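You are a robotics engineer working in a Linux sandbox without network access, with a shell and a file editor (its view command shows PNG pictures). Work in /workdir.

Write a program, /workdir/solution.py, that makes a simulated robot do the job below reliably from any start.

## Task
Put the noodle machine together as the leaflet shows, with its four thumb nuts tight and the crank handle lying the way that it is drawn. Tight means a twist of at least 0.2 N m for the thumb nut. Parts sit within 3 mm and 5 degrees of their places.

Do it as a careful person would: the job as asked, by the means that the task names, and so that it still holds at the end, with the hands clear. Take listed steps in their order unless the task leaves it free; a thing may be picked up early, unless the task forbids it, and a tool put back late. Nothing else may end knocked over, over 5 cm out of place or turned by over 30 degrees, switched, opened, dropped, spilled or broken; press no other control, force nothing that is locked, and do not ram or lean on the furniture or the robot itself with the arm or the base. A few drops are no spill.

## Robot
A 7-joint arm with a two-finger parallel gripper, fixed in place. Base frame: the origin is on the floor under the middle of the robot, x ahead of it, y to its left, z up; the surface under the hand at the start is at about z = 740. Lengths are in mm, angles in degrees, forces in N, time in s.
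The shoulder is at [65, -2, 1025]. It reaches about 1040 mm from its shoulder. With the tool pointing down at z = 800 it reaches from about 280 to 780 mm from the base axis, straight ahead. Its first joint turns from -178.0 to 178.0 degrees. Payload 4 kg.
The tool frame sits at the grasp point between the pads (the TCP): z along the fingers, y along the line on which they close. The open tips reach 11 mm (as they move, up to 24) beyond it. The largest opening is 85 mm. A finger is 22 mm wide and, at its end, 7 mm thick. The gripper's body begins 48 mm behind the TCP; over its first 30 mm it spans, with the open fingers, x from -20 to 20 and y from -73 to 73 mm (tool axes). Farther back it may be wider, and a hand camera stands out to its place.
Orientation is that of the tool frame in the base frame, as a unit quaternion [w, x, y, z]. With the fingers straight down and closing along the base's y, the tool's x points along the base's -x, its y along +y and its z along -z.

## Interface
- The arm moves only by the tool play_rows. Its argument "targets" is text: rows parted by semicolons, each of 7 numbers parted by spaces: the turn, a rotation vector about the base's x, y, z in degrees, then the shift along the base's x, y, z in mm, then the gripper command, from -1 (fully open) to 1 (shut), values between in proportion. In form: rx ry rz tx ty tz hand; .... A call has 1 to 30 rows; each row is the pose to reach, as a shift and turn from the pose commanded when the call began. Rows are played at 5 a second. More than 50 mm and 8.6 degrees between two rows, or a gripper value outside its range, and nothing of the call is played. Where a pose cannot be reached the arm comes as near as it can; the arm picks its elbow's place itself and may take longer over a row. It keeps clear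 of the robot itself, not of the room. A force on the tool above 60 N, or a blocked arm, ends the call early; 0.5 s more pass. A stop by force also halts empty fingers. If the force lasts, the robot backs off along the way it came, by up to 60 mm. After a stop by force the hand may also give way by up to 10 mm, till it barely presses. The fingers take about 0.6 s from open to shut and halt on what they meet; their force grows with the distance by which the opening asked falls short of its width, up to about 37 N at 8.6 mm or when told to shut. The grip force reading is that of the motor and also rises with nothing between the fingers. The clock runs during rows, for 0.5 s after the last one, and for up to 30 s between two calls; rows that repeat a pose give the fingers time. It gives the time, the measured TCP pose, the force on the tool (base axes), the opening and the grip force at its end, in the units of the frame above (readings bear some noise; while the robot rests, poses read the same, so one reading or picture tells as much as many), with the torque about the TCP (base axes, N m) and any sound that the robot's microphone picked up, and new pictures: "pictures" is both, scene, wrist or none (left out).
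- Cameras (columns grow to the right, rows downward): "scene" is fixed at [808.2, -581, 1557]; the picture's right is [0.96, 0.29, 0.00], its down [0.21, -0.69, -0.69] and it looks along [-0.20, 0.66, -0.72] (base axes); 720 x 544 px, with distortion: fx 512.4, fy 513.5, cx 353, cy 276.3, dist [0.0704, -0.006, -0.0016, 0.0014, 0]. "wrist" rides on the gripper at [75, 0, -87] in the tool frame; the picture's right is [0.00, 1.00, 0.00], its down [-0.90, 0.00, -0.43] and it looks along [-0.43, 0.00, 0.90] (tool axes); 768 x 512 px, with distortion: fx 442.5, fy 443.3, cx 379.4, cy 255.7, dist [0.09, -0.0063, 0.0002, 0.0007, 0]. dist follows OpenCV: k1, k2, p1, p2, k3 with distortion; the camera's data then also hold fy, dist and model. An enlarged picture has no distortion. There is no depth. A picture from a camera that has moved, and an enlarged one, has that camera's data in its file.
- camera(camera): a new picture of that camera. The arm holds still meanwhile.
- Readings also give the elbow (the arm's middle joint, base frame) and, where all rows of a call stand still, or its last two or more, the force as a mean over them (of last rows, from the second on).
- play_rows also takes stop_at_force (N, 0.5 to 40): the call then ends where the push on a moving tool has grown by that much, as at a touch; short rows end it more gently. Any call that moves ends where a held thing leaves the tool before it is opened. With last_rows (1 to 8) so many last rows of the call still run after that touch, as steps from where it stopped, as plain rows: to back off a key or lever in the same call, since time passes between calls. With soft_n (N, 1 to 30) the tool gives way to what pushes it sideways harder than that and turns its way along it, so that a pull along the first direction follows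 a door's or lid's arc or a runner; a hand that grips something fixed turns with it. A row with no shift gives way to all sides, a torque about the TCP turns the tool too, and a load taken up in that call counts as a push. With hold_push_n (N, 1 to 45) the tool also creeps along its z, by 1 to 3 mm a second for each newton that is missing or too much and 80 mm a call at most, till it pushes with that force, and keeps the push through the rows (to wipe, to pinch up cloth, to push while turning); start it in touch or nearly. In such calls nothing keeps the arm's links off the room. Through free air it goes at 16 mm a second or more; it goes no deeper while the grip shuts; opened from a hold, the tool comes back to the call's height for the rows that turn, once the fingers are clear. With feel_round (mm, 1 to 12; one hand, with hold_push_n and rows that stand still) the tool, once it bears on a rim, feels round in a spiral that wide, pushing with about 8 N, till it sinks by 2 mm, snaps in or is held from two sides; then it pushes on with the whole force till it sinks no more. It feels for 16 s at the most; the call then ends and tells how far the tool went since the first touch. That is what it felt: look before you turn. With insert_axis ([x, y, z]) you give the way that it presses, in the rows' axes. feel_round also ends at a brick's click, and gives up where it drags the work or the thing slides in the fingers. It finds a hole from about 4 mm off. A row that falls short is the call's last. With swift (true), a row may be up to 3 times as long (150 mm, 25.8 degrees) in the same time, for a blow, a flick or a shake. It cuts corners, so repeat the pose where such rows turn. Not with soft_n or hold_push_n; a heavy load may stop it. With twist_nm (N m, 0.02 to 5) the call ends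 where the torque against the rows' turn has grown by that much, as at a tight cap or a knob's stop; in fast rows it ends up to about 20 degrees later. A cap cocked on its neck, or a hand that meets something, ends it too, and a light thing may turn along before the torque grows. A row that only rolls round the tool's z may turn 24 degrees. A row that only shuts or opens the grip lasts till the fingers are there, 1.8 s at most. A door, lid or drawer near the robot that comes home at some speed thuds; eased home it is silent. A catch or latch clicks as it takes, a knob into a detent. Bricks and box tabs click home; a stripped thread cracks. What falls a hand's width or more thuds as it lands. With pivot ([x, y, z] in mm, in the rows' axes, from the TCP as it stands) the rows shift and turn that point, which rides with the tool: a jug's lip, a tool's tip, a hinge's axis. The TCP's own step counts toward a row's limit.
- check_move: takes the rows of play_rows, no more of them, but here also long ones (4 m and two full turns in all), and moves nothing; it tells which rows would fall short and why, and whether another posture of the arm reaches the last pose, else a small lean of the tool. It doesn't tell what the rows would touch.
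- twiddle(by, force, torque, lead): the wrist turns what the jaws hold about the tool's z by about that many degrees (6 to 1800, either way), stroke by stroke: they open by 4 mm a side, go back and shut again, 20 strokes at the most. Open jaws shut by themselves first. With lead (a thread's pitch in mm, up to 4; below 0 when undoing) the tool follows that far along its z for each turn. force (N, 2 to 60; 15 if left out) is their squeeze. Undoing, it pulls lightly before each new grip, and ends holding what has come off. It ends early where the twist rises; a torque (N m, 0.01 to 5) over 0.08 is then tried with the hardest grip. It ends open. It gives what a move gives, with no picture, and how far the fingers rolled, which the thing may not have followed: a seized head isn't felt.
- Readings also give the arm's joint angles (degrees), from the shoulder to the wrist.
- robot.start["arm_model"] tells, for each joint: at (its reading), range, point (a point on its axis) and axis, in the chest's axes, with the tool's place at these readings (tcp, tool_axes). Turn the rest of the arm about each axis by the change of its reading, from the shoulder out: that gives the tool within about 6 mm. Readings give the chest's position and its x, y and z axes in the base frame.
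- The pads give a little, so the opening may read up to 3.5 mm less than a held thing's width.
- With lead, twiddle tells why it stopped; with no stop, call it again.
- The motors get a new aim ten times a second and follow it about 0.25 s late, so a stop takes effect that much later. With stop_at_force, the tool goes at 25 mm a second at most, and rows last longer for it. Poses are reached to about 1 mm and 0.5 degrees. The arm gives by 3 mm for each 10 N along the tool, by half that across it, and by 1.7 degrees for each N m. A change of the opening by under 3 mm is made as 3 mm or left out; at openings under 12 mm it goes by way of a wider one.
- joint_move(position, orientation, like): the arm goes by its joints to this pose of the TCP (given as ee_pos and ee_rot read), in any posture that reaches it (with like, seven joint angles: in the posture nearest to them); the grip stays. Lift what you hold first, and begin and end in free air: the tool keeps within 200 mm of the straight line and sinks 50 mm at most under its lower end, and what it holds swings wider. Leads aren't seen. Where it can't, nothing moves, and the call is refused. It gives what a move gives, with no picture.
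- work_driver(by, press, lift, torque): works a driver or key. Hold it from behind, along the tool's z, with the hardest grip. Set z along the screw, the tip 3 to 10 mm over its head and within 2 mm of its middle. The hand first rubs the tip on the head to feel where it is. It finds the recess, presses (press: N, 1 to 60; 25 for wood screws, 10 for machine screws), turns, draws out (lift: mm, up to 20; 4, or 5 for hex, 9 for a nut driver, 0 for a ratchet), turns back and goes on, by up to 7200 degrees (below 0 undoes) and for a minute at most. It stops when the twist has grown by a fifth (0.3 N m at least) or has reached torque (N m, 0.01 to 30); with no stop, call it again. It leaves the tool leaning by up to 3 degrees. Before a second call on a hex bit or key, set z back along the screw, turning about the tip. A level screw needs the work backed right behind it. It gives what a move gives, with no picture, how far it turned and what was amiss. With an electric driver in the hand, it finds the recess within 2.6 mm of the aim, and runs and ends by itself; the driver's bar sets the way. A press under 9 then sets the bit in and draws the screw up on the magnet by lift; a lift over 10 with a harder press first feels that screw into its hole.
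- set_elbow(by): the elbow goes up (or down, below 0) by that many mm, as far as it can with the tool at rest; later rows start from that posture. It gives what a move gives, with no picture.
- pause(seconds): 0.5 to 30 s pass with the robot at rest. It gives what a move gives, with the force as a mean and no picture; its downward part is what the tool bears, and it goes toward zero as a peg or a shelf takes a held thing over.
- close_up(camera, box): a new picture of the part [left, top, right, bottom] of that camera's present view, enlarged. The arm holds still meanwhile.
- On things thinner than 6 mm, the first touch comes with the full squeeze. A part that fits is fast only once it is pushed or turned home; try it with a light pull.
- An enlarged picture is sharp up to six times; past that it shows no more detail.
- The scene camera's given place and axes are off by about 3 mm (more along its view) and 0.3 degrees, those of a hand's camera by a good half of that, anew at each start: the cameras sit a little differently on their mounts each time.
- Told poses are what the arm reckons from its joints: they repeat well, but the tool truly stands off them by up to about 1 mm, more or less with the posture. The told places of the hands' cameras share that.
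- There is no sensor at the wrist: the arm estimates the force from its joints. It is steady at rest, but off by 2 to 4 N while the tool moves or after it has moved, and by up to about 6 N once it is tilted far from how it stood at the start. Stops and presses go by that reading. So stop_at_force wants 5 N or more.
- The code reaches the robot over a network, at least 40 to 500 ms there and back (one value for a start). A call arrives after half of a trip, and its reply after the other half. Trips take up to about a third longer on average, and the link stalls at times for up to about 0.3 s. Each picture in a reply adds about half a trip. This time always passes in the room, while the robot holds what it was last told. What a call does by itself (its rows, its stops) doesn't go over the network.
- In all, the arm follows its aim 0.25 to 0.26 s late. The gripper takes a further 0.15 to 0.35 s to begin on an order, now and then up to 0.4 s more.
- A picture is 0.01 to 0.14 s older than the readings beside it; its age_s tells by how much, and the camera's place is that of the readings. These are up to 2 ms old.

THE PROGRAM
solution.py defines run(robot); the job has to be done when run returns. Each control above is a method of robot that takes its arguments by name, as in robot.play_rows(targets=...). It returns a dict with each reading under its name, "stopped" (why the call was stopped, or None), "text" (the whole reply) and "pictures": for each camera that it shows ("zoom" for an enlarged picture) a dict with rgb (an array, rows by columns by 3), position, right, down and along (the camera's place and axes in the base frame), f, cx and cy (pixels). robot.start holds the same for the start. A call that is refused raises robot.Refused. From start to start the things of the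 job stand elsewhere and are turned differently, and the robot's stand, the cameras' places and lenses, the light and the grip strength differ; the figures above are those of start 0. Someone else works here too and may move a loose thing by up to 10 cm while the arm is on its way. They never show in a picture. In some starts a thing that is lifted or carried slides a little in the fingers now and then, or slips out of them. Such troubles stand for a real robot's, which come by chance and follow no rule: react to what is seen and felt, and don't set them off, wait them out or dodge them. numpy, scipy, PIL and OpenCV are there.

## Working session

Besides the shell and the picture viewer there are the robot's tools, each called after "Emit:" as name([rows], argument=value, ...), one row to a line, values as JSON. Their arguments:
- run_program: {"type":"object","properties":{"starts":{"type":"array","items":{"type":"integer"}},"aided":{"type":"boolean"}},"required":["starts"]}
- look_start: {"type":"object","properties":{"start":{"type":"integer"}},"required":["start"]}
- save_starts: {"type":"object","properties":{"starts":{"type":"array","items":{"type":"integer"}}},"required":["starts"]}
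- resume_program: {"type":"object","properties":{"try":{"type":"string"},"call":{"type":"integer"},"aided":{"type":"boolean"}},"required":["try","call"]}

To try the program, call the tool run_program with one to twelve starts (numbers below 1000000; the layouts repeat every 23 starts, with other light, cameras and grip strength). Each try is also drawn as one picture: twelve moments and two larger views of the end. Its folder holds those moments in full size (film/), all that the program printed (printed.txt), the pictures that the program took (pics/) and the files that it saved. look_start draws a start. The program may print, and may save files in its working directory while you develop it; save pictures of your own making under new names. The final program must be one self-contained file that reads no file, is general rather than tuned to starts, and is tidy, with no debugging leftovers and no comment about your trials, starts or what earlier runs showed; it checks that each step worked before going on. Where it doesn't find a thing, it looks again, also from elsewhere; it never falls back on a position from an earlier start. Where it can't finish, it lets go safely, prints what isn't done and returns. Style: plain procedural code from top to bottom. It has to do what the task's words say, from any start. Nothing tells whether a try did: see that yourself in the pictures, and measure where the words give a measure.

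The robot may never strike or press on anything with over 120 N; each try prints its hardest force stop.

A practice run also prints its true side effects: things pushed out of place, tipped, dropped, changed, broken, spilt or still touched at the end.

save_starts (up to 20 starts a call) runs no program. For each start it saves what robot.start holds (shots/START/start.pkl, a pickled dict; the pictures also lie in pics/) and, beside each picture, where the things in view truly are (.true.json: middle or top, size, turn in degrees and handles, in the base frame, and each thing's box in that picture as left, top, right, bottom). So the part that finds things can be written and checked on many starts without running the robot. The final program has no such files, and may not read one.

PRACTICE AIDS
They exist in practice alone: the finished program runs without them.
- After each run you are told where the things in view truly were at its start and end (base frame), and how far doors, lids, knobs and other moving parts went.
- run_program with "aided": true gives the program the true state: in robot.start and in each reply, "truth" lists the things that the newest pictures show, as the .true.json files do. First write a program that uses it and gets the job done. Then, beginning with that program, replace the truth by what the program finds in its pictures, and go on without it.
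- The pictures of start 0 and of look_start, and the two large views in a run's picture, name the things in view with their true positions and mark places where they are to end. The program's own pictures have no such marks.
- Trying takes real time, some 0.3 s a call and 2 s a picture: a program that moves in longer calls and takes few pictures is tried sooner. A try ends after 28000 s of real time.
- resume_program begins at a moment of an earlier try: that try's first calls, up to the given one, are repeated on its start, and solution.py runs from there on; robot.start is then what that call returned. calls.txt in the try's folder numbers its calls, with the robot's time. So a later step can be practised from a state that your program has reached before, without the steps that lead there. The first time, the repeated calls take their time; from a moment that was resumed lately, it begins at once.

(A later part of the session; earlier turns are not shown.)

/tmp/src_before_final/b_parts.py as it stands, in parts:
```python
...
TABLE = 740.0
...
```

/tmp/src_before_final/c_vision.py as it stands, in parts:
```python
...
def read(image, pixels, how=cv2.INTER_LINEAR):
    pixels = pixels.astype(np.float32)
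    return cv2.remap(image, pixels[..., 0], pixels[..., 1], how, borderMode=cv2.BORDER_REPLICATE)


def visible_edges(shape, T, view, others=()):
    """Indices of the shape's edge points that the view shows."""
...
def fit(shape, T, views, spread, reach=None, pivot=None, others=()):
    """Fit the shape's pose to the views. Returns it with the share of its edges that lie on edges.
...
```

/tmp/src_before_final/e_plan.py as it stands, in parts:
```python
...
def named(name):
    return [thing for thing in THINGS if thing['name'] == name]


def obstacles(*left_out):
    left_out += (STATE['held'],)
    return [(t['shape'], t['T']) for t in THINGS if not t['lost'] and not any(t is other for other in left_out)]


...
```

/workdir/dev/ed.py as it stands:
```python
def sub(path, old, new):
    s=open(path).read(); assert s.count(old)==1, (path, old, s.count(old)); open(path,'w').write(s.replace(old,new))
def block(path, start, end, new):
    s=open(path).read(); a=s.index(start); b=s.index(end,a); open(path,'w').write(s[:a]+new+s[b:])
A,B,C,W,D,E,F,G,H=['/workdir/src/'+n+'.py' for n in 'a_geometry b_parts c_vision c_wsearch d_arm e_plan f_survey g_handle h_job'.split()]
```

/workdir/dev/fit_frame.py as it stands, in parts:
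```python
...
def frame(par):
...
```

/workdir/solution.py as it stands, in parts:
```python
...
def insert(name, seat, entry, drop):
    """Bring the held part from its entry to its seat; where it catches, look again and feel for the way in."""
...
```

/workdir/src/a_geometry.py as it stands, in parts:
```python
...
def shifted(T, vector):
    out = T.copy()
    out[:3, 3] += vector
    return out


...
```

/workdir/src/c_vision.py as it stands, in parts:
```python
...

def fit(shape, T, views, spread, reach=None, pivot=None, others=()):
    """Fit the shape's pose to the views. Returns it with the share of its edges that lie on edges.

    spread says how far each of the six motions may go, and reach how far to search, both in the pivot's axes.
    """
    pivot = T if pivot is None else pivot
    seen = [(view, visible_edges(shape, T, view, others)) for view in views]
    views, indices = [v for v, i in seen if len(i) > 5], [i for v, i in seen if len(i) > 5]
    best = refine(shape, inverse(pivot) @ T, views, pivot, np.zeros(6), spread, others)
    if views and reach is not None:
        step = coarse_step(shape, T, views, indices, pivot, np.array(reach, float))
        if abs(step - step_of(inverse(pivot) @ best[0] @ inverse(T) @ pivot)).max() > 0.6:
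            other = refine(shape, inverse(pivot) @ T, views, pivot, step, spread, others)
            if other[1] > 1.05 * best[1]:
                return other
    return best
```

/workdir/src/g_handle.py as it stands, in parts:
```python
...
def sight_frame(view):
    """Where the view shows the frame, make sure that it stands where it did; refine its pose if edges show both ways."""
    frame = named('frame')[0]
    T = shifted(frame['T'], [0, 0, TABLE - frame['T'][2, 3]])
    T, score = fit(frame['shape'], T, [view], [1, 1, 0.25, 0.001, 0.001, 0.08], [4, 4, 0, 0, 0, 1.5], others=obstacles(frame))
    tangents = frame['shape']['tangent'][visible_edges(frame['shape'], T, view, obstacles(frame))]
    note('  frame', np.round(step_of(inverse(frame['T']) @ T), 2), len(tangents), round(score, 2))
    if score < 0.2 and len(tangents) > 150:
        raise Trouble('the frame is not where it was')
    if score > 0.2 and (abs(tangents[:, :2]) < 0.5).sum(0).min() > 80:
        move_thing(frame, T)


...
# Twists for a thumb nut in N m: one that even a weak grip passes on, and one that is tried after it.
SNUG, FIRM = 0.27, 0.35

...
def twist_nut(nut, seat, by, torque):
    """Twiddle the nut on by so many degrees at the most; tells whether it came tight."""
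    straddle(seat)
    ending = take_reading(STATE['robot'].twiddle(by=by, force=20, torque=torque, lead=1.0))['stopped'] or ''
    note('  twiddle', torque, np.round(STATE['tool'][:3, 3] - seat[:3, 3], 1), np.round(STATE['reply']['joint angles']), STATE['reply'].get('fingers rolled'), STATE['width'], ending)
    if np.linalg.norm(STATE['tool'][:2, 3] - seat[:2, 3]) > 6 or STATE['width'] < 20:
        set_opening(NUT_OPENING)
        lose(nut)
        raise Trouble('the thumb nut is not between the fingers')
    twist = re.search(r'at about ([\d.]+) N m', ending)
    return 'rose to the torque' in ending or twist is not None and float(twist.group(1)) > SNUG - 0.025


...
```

View /tmp/o.png

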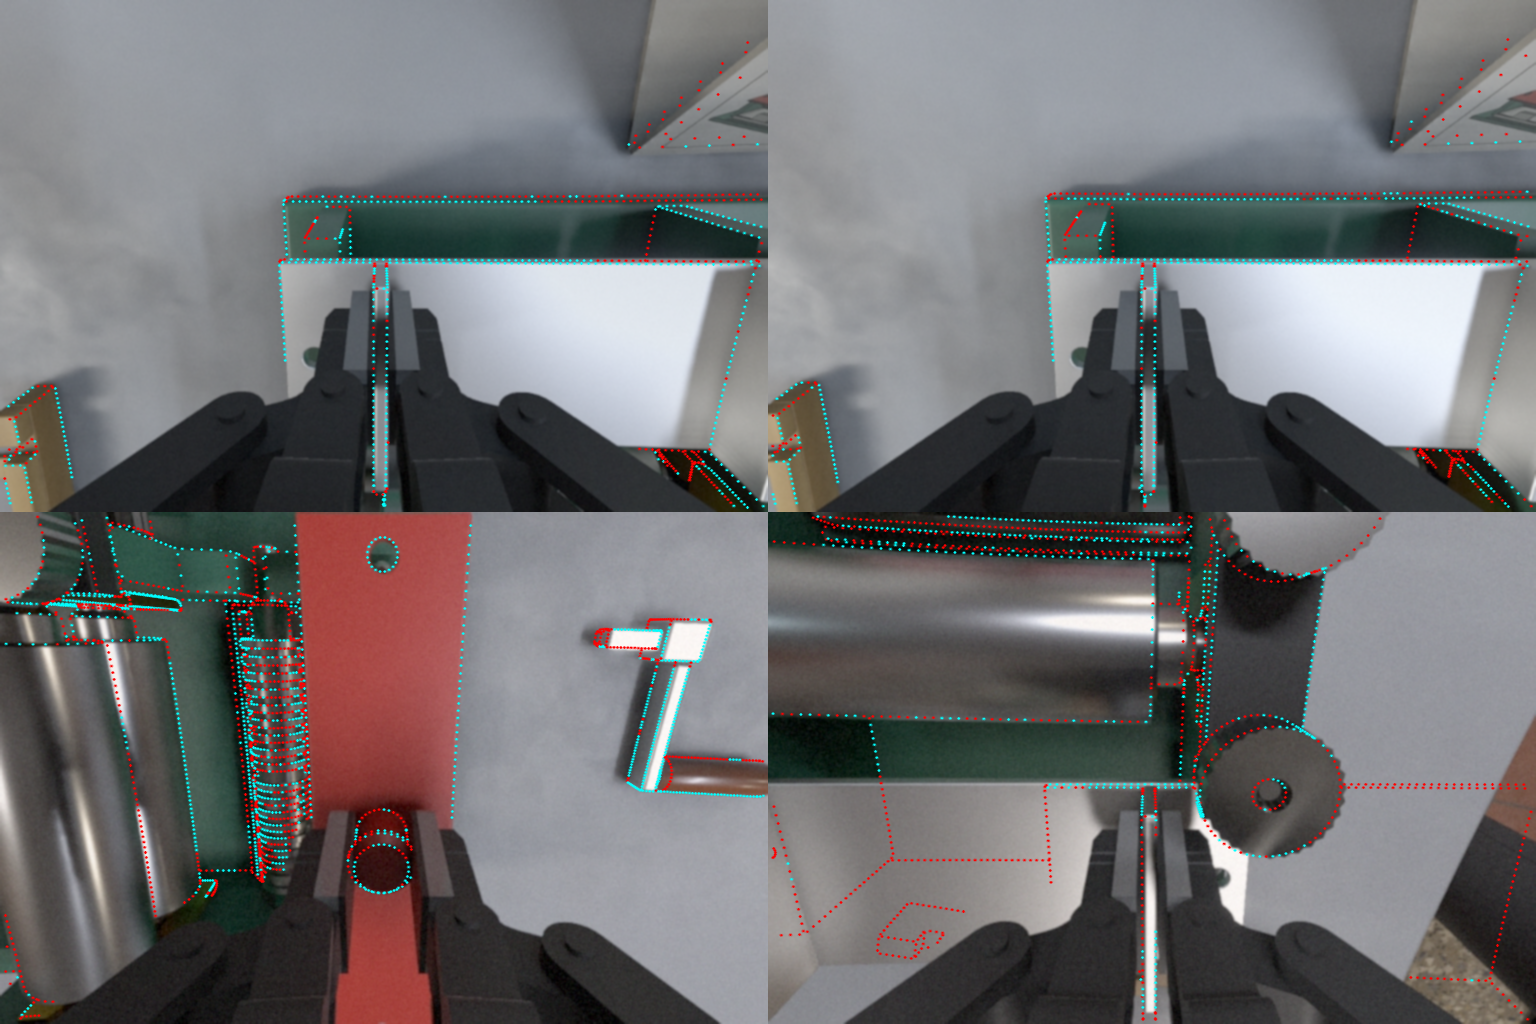

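```bash
cd /workdir; cat > /tmp/e2.py <<'EOF'
exec(open('/workdir/dev/ed.py').read())
sub(C, "def fit(shape, T, views, spread, reach=None, pivot=None, others=()):", "def fit(shape, T, views, spread, reach=None, pivot=None, others=(), margin=1.05):")
sub(C, "    spread says how far each of the six motions may go, and reach how far to search, both in the pivot's axes.\n",
       "    spread says how far each of the six motions may go, and reach how far to search, both in the pivot's axes.\n"
       "    A pose that the search turns up has to beat the nearest one by the margin.\n")
sub(C, "if other[1] > 1.05 * best[1]:", "if other[1] > margin * best[1]:")
sub(G, """    frame = named('frame')[0]
    T = shifted(frame['T'], [0, 0, TABLE - frame['T'][2, 3]])
    T, score = fit(frame['shape'], T, [view], [1, 1, 0.25, 0.001, 0.001, 0.08], [4, 4, 0, 0, 0, 1.5], others=obstacles(frame))
    tangents = frame['shape']['tangent'][visible_edges(frame['shape'], T, view, obstacles(frame))]
""", """    frame = named('frame')[0]
    shape, others, T = frame['shape'], obstacles(frame), shifted(frame['T'], [0, 0, TABLE - frame['T'][2, 3]])
    T, score = fit(shape, T, [view], [1, 1, 0.25, 0.001, 0.001, 0.08], [4, 4, 0, 0, 0, 1.5], others=others, margin=1.3)
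    tangents = shape['tangent'][visible_edges(shape, T, view, others)]
""")
sub(G, "if score < 0.2 and len(tangents) > 150:", "if score < 0.2 and len(tangents) > 220:")
sub(G, "SNUG, FIRM = 0.27, 0.35", "SNUG, FIRM = 0.23, 0.35")
sub(G, "float(twist.group(1)) > SNUG - 0.025", "float(twist.group(1)) >= SNUG")
EOF
python3 /tmp/e2.py; python3 dev/final.py; awk 'length>125 {print FILENAME": "FNR": "$0}' src/[a-h]*.py | grep -v ' note(' | cut -c1-220
```

```text
undefined set()
2014 lines; longest 147 ; over 130: 28 ; over 120: 78
src/b_parts.py: 55:     return make_shape([shaft, box(0.2, 16.8, -8.75, 8.75, 0.6, 17.4), box(8.15, 14.85, -72.5, -8.75, 2.6, 15.4), handle], (), 1.5)
src/b_parts.py: 83:     'ribbed roller': roller_shape([(4, -85.5), (4, 85.5)], [(5, -67.8), (7, -66.2), (7, 66.2), (5, 67.8)], [(10, -53), (10, 53)],
src/b_parts.py: 88:     'clamp bar': make_shape([box(-9.9, 9.9, -35.9, 35.9, 0, 9.9)], [ring(3.75, 0, y, z) for y in (-24.5, 24.5) for z in (0, 9.9)], 1.2),
src/b_parts.py: 89:     'thumb nut': make_shape([lathe([(12.55, 3.8), (12.55, 14.9)]), lathe([(8, 0), (8, 3.8)])], [ring(3.0, 0, 0, 14.9), ring(4.2, 0, 0, 0)], 1.2),
src/b_parts.py: 91:                                 lathe([(7.5, 18), (8.8, 19.5), (8.8, 21), (7, 23.8)])], [ring(3.7, x, 0, 3.1) for x in (-75, 75)]),
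src/b_parts.py: 99: RESTS = {name: [shifted(R, [0, 0, -apply(R, np.vstack(shape['solids']))[:, 2].min()]) for R in [pose()] + TOPPLED.get(name, [])]
src/b_parts.py: 119:                             slab(-14, 14, [(y + 1, z - 38), (y + 14, z - 36), (y + 32, z - 43), (y + 34, z - 52), (y + 1, z - 52)]),
src/c_wsearch.py: 33:         pixels, a, b, shown = (cv2.resize(m.astype(np.float32), grid.shape[1::-1]) for m in (pixels, by_column, by_row, shown))
src/c_wsearch.py: 35:         aa, ab, bb = (xx * p[..., 0] * q[..., 0] + xy * (p[..., 0] * q[..., 1] + p[..., 1] * q[..., 0]) + yy * p[..., 1] * q[..., 1]
src/c_wsearch.py: 45:     return {'views': views, 'grid': np.dstack(np.meshgrid(middle[0] + ticks, middle[1] + ticks)), 'blockers': list(blockers), 'maps': {}}
src/c_wsearch.py: 113:         out += [pose(pitch=k * min(20, 600 / half[0])) @ rest for k in ((0, 1, -1, 2, -2, 3, -3) if half[0] > 80 else (0, 1, -1, 2, -2))]
src/c_wsearch.py: 150:         if len(chosen) < count and sum(np.linalg.norm(apply(T, shape['middle']) - apply(U, shape['middle'])) < 15 for U in chosen) < 4:
src/d_arm.py: 119:     rows = [between(path[min(int(p), len(legs) - 1)], path[min(int(p) + 1, len(legs))], p - min(int(p), len(legs) - 1)) for p in places]
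src/e_plan.py: 9: ENTRY = {'catcher': 13, 'ribbed roller': 35, 'smooth roller': 24, 'clamp bar': 27, 'thumb nut': 17, 'finger guard': 17, 'feed chute': 17}
src/e_plan.py: 94:             G = pose(x, y, floor, closing - 90 + flip) @ pose(8 * sine, 0, 11 * sine, pitch=-lean) @ DOWN @ pose(z=-tip_length(width))
src/e_plan.py: 101:             G = pose(0, 0, half[1], closing - 90 + flip) @ pose(x, 0, z, pitch=side + lean) @ DOWN @ pose(z=-tip_length(width))
src/e_plan.py: 138:             best = max(best, (min(margin, room(T, opening, others + [(thing['shape'], thing['T'])])), opening), key=lambda b: b[0])
src/e_plan.py: 160:             cost = drop / 3 + crowding(min(room(shifted(T, [0, 0, drop]), release_width(width), obstacles(thing), way) for way in ways))
src/e_plan.py: 181:                     arrivals = arrivals or [(extra + arrival_strain(goal @ grasp['G'], entry), goal) for goal, extra, entry in goals]
src/e_plan.py: 209:         goals += [(outward @ pose(pitch=-lean) @ inverse(outward) @ G, 2 * lean, entry) for G, _, _ in goals for lean in (1.5, 3)]
src/e_plan.py: 217:         cv2.fillConvexPoly(free, cv2.convexHull(np.rint(apply(T, np.vstack(shape['solids']))[:, :2] / 4 + 300).astype(np.int32)), 0)
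src/e_plan.py: 221:     rows, columns = 4 * np.array(np.nonzero(((inside > 0) & (abs(np.linalg.norm(grid - STATE['shoulder'][:2], axis=2) - 600) < 270))[::4, ::4]))
src/e_plan.py: 223:     distant = np.linalg.norm(places - thing['T'][:3, 3], axis=1) / 400 + (np.maximum(50 - inside[rows, columns], 0) / 30) ** 2
src/e_plan.py: 224:     distant += sum(4 * (np.linalg.norm(places - place, axis=1) < 60) for missing, place in STATE['misses'] if missing == 'room')
src/e_plan.py: 233:         spots.append([(shifted(T, places[i]), costs[i]) for i in np.argsort(costs)[:400:2] if gap[i] >= 8 and support[i] > 0.75])
src/e_plan.py: 243:             options = [(grasp['cost'] + extra + arrival_strain(goal @ grasp['G'], entry), goal) for goal, extra, entry in goals]
src/e_plan.py: 250:         rated = [min(((extra + cost + strain(T @ G), T, G, width) for cost, G, width in usable), key=lambda r: r[0]) for T, extra in same_heading]
src/e_plan.py: 333:         here, there = (tuple(slice(max(0, -sign * s), n - max(0, sign * s)) for s, n in zip(step, costs.shape)) for sign in (1, -1))
src/e_plan.py: 337:     before = dijkstra(csr_matrix((prices, (origins, ends)), (costs.size,) * 2), indices=index[start], return_predecessors=True)[1]
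src/e_plan.py: 365:     first, last = (np.rint((T[1::-1, 3] - places[0, 0, ::-1]) / 15).clip(0, len(places) - 1).astype(int) for T in (start, goal))
src/f_survey.py: 31:     if q is not None and reply['elbow'][2] < STATE['shoulder'][2] + UPPER_ARM * np.cos(np.radians(q[1])) - 25 and not reply['stopped']:
src/f_survey.py: 45:         take_reading(STATE['robot'].joint_move(position=T[:3, 3].tolist(), orientation=[w, x, y, z], like=joints_for(T).tolist()))
src/f_survey.py: 86:         T = from_polar([azimuth, radius, point[2], 0, -lean, twist]) @ pose(*-apply(WRIST_CAMERA, [0, -0.12 * distance, distance]))
src/f_survey.py: 167:     paper = ((tint[..., 1] > -0.35) & (warmth > 0.035) & (warmth < 0.4) & (tint[..., 0] - tint[..., 1] < 0.17)).astype(np.uint8)
src/f_survey.py: 195:         return np.concatenate(errors + [x[:6] / [1.5, 1.5, 1.5, 0.18, 0.18, 0.18], [(T[2, 3] - TABLE) / 0.4], T[2, :2] / 0.0002])
src/f_survey.py: 211:         shades.append(np.mean([np.median(read(view['rgb'], project(view, points)[None]).max(-1)) for view in showing] or [65]))
src/f_survey.py: 225:     T = fit(shape, T, views, [4, 4, 4, 2 * angle, 2 * angle, angle], [4, 4, 5, 0, 0, 0], pose(*middle_of(name, T)), others)[0]
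src/f_survey.py: 268:         found = [(T, score * trust(name, middle_of(name, T))) for rest in rests for T, score in matches(name, search, 2 * len(lost) + 3, rest)]
src/f_survey.py: 291:         seats = [frame['T'] @ pose(*place) @ S for kind, place in STEPS if kind == name and not filled(place) for S in HALF_TURNS]
src/f_survey.py: 296:     return max([(match[0] * trust(name, middle_of(name, match[1])), *match[1:]) for match in found], key=lambda match: match[0])
src/f_survey.py: 339:     loose = [thing for thing in THINGS if thing['name'] in PARTS and not thing['lost'] and thing['on'] is not named('frame')[0]]
src/g_handle.py: 16:     follow([within_reach(shifted(free, [0, 0, h])) for h in np.linspace(0, rest, 5)], 25.0 if STATE['held'] is None else 10.0)
src/g_handle.py: 43:                 same = np.linalg.norm(middle_of(name, U) - middle_of(name, T)) < thing['shape']['radius'] or score < least_score(name)
src/g_handle.py: 55:     """Learn where the gripped part's edges show while it still lies as it was seen; later pictures are held against these."""
src/g_handle.py: 59:     U, score = fit(shape, T, [view], [1, 1, 0.05, 0.02, 0.02, 0.5], [2.5, 2.5, 0, 0, 0, 0], level(shifted(T, tool[:3, 3] - T[:3, 3])), others)
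src/g_handle.py: 68:         marks['points'] = apply(inverse(T), profile['points'] + (offset * size)[:, None] * profile['normal'] @ view['T'][:3, :2].T)
src/g_handle.py: 107:     tries = [fit(STATE['marks'], tool @ STATE['in hand'], [dict(view, hand=[])], [0.15 * k, 0.15, 0.4 * k, turning, 0.4 * k, turning], reach, pads)
src/g_handle.py: 184:     rated = [(cost + min(20, rate_place(thing, shifted(T @ G, [0, 0, 3]), STATE['hold'], True)[0]), T) for cost, T in options]
src/g_handle.py: 282:     off = apply(T, SOCKET_END) - apply(seat, SOCKET_END) if name == 'crank handle' else middle_of(name, T) - middle_of(name, seat)
src/g_handle.py: 283:     return max(np.linalg.norm(off) / 3.0, np.degrees(np.arccos(min(1.0, cosines.min()))) / (12.0 if name == 'crank handle' else 5.0))
src/g_handle.py: 292:         T, score = fit(thing['shape'], seat, [view], [1, 0.1, 0.1, 2, 1, 0.5], [12, 0, 0, 8, 0, 0], seat @ pose(*SOCKET_END), obstacles(thing))
src/g_handle.py: 294:         T, score = fit(thing['shape'], seat, [view], [0.3, 0.3, 1, 0.3, 0.3, 0.3], [0, 0, 12, 0, 0, 0], level(seat), obstacles(thing))
```

```bash
cd /workdir; cat > dev/wrap.py <<'EOF'
import ast, io, tokenize
def wrap_once(text, limit, skip):
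    lines = text.split('\n')
    stack, prev, cands = [], None, {}
    for tok in tokenize.generate_tokens(io.StringIO(text).readline):
        if tok.type in (tokenize.NL, tokenize.NEWLINE, tokenize.COMMENT): continue
        r, c = tok.start
        if stack and prev and prev.end[0] == r and c > prev.end[1] and len(lines[r - 1]) > limit:
            kind = (0 if tok.string == 'for' else 1 if prev.string == ',' or tok.string == 'if' else 2 if tok.string in ('and', 'or', 'else')
                    else 3 if tok.string in '+-&|' else 4 if tok.string in '*/@' else None)
            if kind is not None and stack[-1] + len(lines[r - 1]) - c <= limit and c <= limit + 1:
                cands.setdefault(r, []).append((len(stack) * 3 + kind + (4 if len(lines[r - 1]) - c < 12 else 0), -c, stack[-1]))
        if tok.type == tokenize.OP and tok.string in '([{': stack.append(c + 1)
        if tok.type == tokenize.OP and tok.string in ')]}': stack.pop()
        prev = tok
    for r in sorted(cands, reverse=True):
        _, c, indent = min(cands[r])
        line = lines[r - 1]
        lines[r - 1:r] = [line[:-c].rstrip(), ' ' * indent + line[-c:]]
    return '\n'.join(lines)
def wrap_text(text, limit=120):
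    out = wrap_once(text, limit, ())
    assert ast.dump(ast.parse(out)) == ast.dump(ast.parse(text))
    return out
EOF
python3 - <<'EOF'
import sys; sys.path.insert(0,'/workdir/dev')
from wrap import *
import difflib
t=open('/workdir/solution.py').read(); o=wrap_text(t)
for l in difflib.unified_diff(t.split('\n'),o.split('\n'),n=0,lineterm=''):
    if l.startswith('+'): print(l[1:])
print('-----'); 
for l in o.split('\n'):
    if len(l)>120: print(l)
EOF
```

```text
++ 
        np.maximum(out,
                   heights[margin + y:rows - margin + y:stride, margin + x:columns - margin + x:stride] - z, out=out)
    return make_shape([shaft, box(0.2, 16.8, -8.75, 8.75, 0.6, 17.4), box(8.15, 14.85, -72.5, -8.75, 2.6, 15.4),
                       handle], (), 1.5)
    'ribbed roller': roller_shape([(4, -85.5), (4, 85.5)], [(5, -67.8), (7, -66.2), (7, 66.2), (5, 67.8)],
                                  [(10, -53), (10, 53)],
                                  *[[(12, side * x), (12, side * (x + 3))] for side in (-1, 1)
                                    for x in range(3, 54, 6)]),
    'clamp bar': make_shape([box(-9.9, 9.9, -35.9, 35.9, 0, 9.9)],
                            [ring(3.75, 0, y, z) for y in (-24.5, 24.5) for z in (0, 9.9)], 1.2),
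    'thumb nut': make_shape([lathe([(12.55, 3.8), (12.55, 14.9)]), lathe([(8, 0), (8, 3.8)])],
                            [ring(3.0, 0, 0, 14.9), ring(4.2, 0, 0, 0)], 1.2),
                                lathe([(7.5, 18), (8.8, 19.5), (8.8, 21), (7, 23.8)])],
                               [ring(3.7, x, 0, 3.1) for x in (-75, 75)]),
RESTS = {name: [shifted(R, [0, 0, -apply(R, np.vstack(shape['solids']))[:, 2].min()])
                for R in [pose()] + TOPPLED.get(name, [])]
                            slab(-14, 14, [(y + 1, z - 38), (y + 14, z - 36), (y + 32, z - 43), (y + 34, z - 52),
                                           (y + 1, z - 52)]),
                            slab(-12, 12, [(y + 20, z - 48), (y + 33, z - 48), (68, -60 - 0.45 * width), (30, -95)])],
                           1)
        column = np.clip(np.rint(2 * grid @ slope[pick].T.astype(np.float32)).astype(int) + 2 * span - 1, 0,
                         4 * span - 2)
        pixels, a, b, shown = (cv2.resize(m.astype(np.float32), grid.shape[1::-1])
                               for m in (pixels, by_column, by_row, shown))
        aa, ab, bb = (xx * p[..., 0] * q[..., 0] + xy * (p[..., 0] * q[..., 1] + p[..., 1] * q[..., 0])
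                      + yy * p[..., 1] * q[..., 1]
    return {'views': views, 'grid': np.dstack(np.meshgrid(middle[0] + ticks, middle[1] + ticks)),
            'blockers': list(blockers), 'maps': {}}
        out += [pose(pitch=k * min(20, 600 / half[0])) @ rest
                for k in ((0, 1, -1, 2, -2, 3, -3) if half[0] > 80 else (0, 1, -1, 2, -2))]
        if len(chosen) < count and sum(np.linalg.norm(apply(T, shape['middle']) - apply(U, shape['middle'])) < 15
                                       for U in chosen) < 4:
    rows = [between(path[min(int(p), len(legs) - 1)], path[min(int(p) + 1, len(legs))], p - min(int(p), len(legs) - 1))
            for p in places]
ENTRY = {'catcher': 13, 'ribbed roller': 35, 'smooth roller': 24, 'clamp bar': 27, 'thumb nut': 17, 'finger guard': 17,
         'feed chute': 17}
    'crank handle': [(11.7, y, 0, 7.9, (2,), abs(y + 36) / 10) for y in (-36, -28, -42)]
         + [(42, -65.5, 90, 18, (2,), 2.9)],
    THINGS.append({'name': name, 'shape': SHAPES[name], 'T': T, 'on': on, 'lost': T is None, 'fallen': False,
                   'askew': []})
            G = pose(x, y, floor, closing - 90 + flip) @ pose(8 * sine, 0, 11 * sine,
                                                              pitch=-lean) @ DOWN @ pose(z=-tip_length(width))
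            G = pose(0, 0, half[1], closing - 90 + flip) @ pose(x, 0, z,
                                                                pitch=side + lean) @ DOWN @ pose(z=-tip_length(width))
            best = max(best, (min(margin, room(T, opening, others + [(thing['shape'], thing['T'])])), opening),
                       key=lambda b: b[0])
            cost = drop / 3 + crowding(min(room(shifted(T, [0, 0, drop]), release_width(width), obstacles(thing), way)
                                           for way in ways))
                    arrivals = arrivals or [(extra + arrival_strain(goal @ grasp['G'], entry), goal)
                                            for goal, extra, entry in goals]
        goals += [(outward @ pose(pitch=-lean) @ inverse(outward) @ G, 2 * lean, entry) for G, _, _ in goals
                  for lean in (1.5, 3)]
        cv2.fillConvexPoly(free, cv2.convexHull(np.rint(apply(T, np.vstack(shape['solids']))[:, :2] / 4
                                                        + 300).astype(np.int32)), 0)
    rows, columns = 4 * np.array(np.nonzero(((inside > 0) & (abs(np.linalg.norm(grid - STATE['shoulder'][:2], axis=2)
                                                                 - 600) < 270))[::4, ::4]))
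    distant = np.linalg.norm(places - thing['T'][:3, 3],
                             axis=1) / 400 + (np.maximum(50 - inside[rows, columns], 0) / 30) ** 2
    distant += sum(4 * (np.linalg.norm(places - place, axis=1) < 60)
                   for missing, place in STATE['misses'] if missing == 'room')
        spots.append([(shifted(T, places[i]), costs[i])
                      for i in np.argsort(costs)[:400:2] if gap[i] >= 8 and support[i] > 0.75])
            options = [(grasp['cost'] + extra + arrival_strain(goal @ grasp['G'], entry), goal)
                       for goal, extra, entry in goals]
            usable += [(cost + rate_place(thing, goal @ grasp['G'], grasp['width'], staging)[0], grasp['G'],
                        grasp['width'])
        rated = [min(((extra + cost + strain(T @ G), T, G, width) for cost, G, width in usable), key=lambda r: r[0])
                 for T, extra in same_heading]
        here, there = (tuple(slice(max(0, -sign * s), n - max(0, sign * s)) for s, n in zip(step, costs.shape))
                       for sign in (1, -1))
    before = dijkstra(csr_matrix((prices, (origins, ends)), (costs.size,) * 2), indices=index[start],
                      return_predecessors=True)[1]
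    first, last = (np.rint((T[1::-1, 3] - places[0, 0, ::-1]) / 15).clip(0, len(places) - 1).astype(int)
                   for T in (start, goal))
        if all(clearance(apply(T, points), obstacles(), 5) >= 5 and apply(T, points)[:, 2].min() > TABLE + 5
               for T in path):
        take_reading(STATE['robot'].joint_move(position=T[:3, 3].tolist(), orientation=[w, x, y, z],
                                               like=joints_for(T).tolist()))
    for rise, inward in ((0, 0), (25, 0), (50, 0), (80, 0), (110, 0), (80, 70), (150, 0), (150, 80), (220, 60),
                         (300, 100)):
        T = from_polar([azimuth, radius, point[2], 0, -lean, twist]) @ pose(*-apply(WRIST_CAMERA,
                                                                                    [0, -0.12 * distance, distance]))
    close = make_view(STATE['robot'].close_up(camera='wrist',
                                              box=corners.astype(int).ravel().tolist())['pictures']['zoom'])
    count, _, stats, middles = cv2.connectedComponentsWithStats(cv2.morphologyEx(mask, cv2.MORPH_CLOSE,
                                                                                 np.ones((5, 5))))
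    paper = ((tint[..., 1] > -0.35) & (warmth > 0.035) & (warmth < 0.4)
             & (tint[..., 0] - tint[..., 1] < 0.17)).astype(np.uint8)
        return np.concatenate(errors + [x[:6] / [1.5, 1.5, 1.5, 0.18, 0.18, 0.18], [(T[2, 3] - TABLE) / 0.4],
                                        T[2, :2] / 0.0002])
        shades.append(np.mean([np.median(read(view['rgb'], project(view, points)[None]).max(-1))
                               for view in showing] or [65]))
    T = fit(shape, T, views, [4, 4, 4, 2 * angle, 2 * angle, angle], [4, 4, 5, 0, 0, 0],
            pose(*middle_of(name, T)), others)[0]
    return [thing
            for thing in THINGS if thing['lost'] and thing['on'] is None and (not names or thing['name'] in names)]
        found = [(T, score * trust(name, middle_of(name, T))) for rest in rests
                 for T, score in matches(name, search, 2 * len(lost) + 3, rest)]
        seats = [frame['T'] @ pose(*place) @ S for kind, place in STEPS if kind == name and not filled(place)
                 for S in HALF_TURNS]
    return max([(match[0] * trust(name, middle_of(name, match[1])), *match[1:]) for match in found],
               key=lambda match: match[0])
    loose = [thing for thing in THINGS
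             if thing['name'] in PARTS and not thing['lost'] and thing['on'] is not named('frame')[0]]
    follow([within_reach(shifted(free, [0, 0, h])) for h in np.linspace(0, rest, 5)], 25.0
           if STATE['held'] is None else 10.0)
                same = np.linalg.norm(middle_of(name, U)
                                      - middle_of(name, T)) < thing['shape']['radius'] or score < least_score(name)
    U, score = fit(shape, T, [view], [1, 1, 0.05, 0.02, 0.02, 0.5], [2.5, 2.5, 0, 0, 0, 0],
                   level(shifted(T, tool[:3, 3] - T[:3, 3])), others)
        marks['points'] = apply(inverse(T),
                                profile['points'] + (offset * size)[:, None] * profile['normal'] @ view['T'][:3, :2].T)
    tries = [fit(STATE['marks'], tool @ STATE['in hand'], [dict(view, hand=[])],
                 [0.15 * k, 0.15, 0.4 * k, turning, 0.4 * k, turning], reach, pads)
    rated = [(cost + min(20, rate_place(thing, shifted(T @ G, [0, 0, 3]), STATE['hold'], True)[0]), T)
             for cost, T in options]
        if (STATE['tool'][:3, 3] - T[:3, 3]) @ outward > slack and (attempt > 0
                                                                    or name == 'crank handle') and drop == 0:
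    return max(np.linalg.norm(off) / 3.0,
               np.degrees(np.arccos(min(1.0, cosines.min()))) / (12.0 if name == 'crank handle' else 5.0))
        T, score = fit(thing['shape'], seat, [view], [1, 0.1, 0.1, 2, 1, 0.5], [12, 0, 0, 8, 0, 0],
                       seat @ pose(*SOCKET_END), obstacles(thing))
        T, score = fit(thing['shape'], seat, [view], [0.3, 0.3, 1, 0.3, 0.3, 0.3], [0, 0, 12, 0, 0, 0], level(seat),
                       obstacles(thing))
-----
    """Likely poses of a part that has fallen among the things: each slant is lowered onto them everywhere and matched."""
    """The pose, drawn toward the robot as far as the arm's length asks, and leaning outward as far as the wrist asks."""
# How to take a toppled part from any side: the direction in which the jaws close, the width, its half sizes across that.
    """The poses in which a part sits rightly at its place. A nut may be set on slightly askew where the arm is short."""
    """A move to a free spot from which the part can go on to the goals; a toppled part is tipped up by quarter turns."""
    """Where a short pull at its gearbox can bring the frame so that the crank gets room. The frame turns as it slides."""
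    if q is not None and reply['elbow'][2] < STATE['shoulder'][2] + UPPER_ARM * np.cos(np.radians(q[1])) - 25 and not reply['stopped']:
    """Fit a part that rests on the table. The collar of a nut that lies upside down hardly shows, which is allowed for."""
    """A thing's pose fitted anew, with the freedom that its way of lying leaves it, and how well the views show it there."""
    """A place counts for less if it lies far from the job, and each time that what was wanted there has been missing."""
    """The likeliest place of a part that is gone from near the point: on the table, in a notch, or askew on other things."""
    """Learn where the gripped part's edges show while it still lies as it was seen; later pictures are held against these."""
    """Where the view shows the frame, make sure that it stands where it did; refine its pose if edges show both ways."""
    """Set the open fingers round the nut, their tips just over the bar, and turn back the wrist that the strokes wind up."""
    """Twiddle a nut that sits on its stud until it has twice felt tight. One that does not take the thread is drawn off."""
    off = apply(T, SOCKET_END) - apply(seat, SOCKET_END) if name == 'crank handle' else middle_of(name, T) - middle_of(name, seat)
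```

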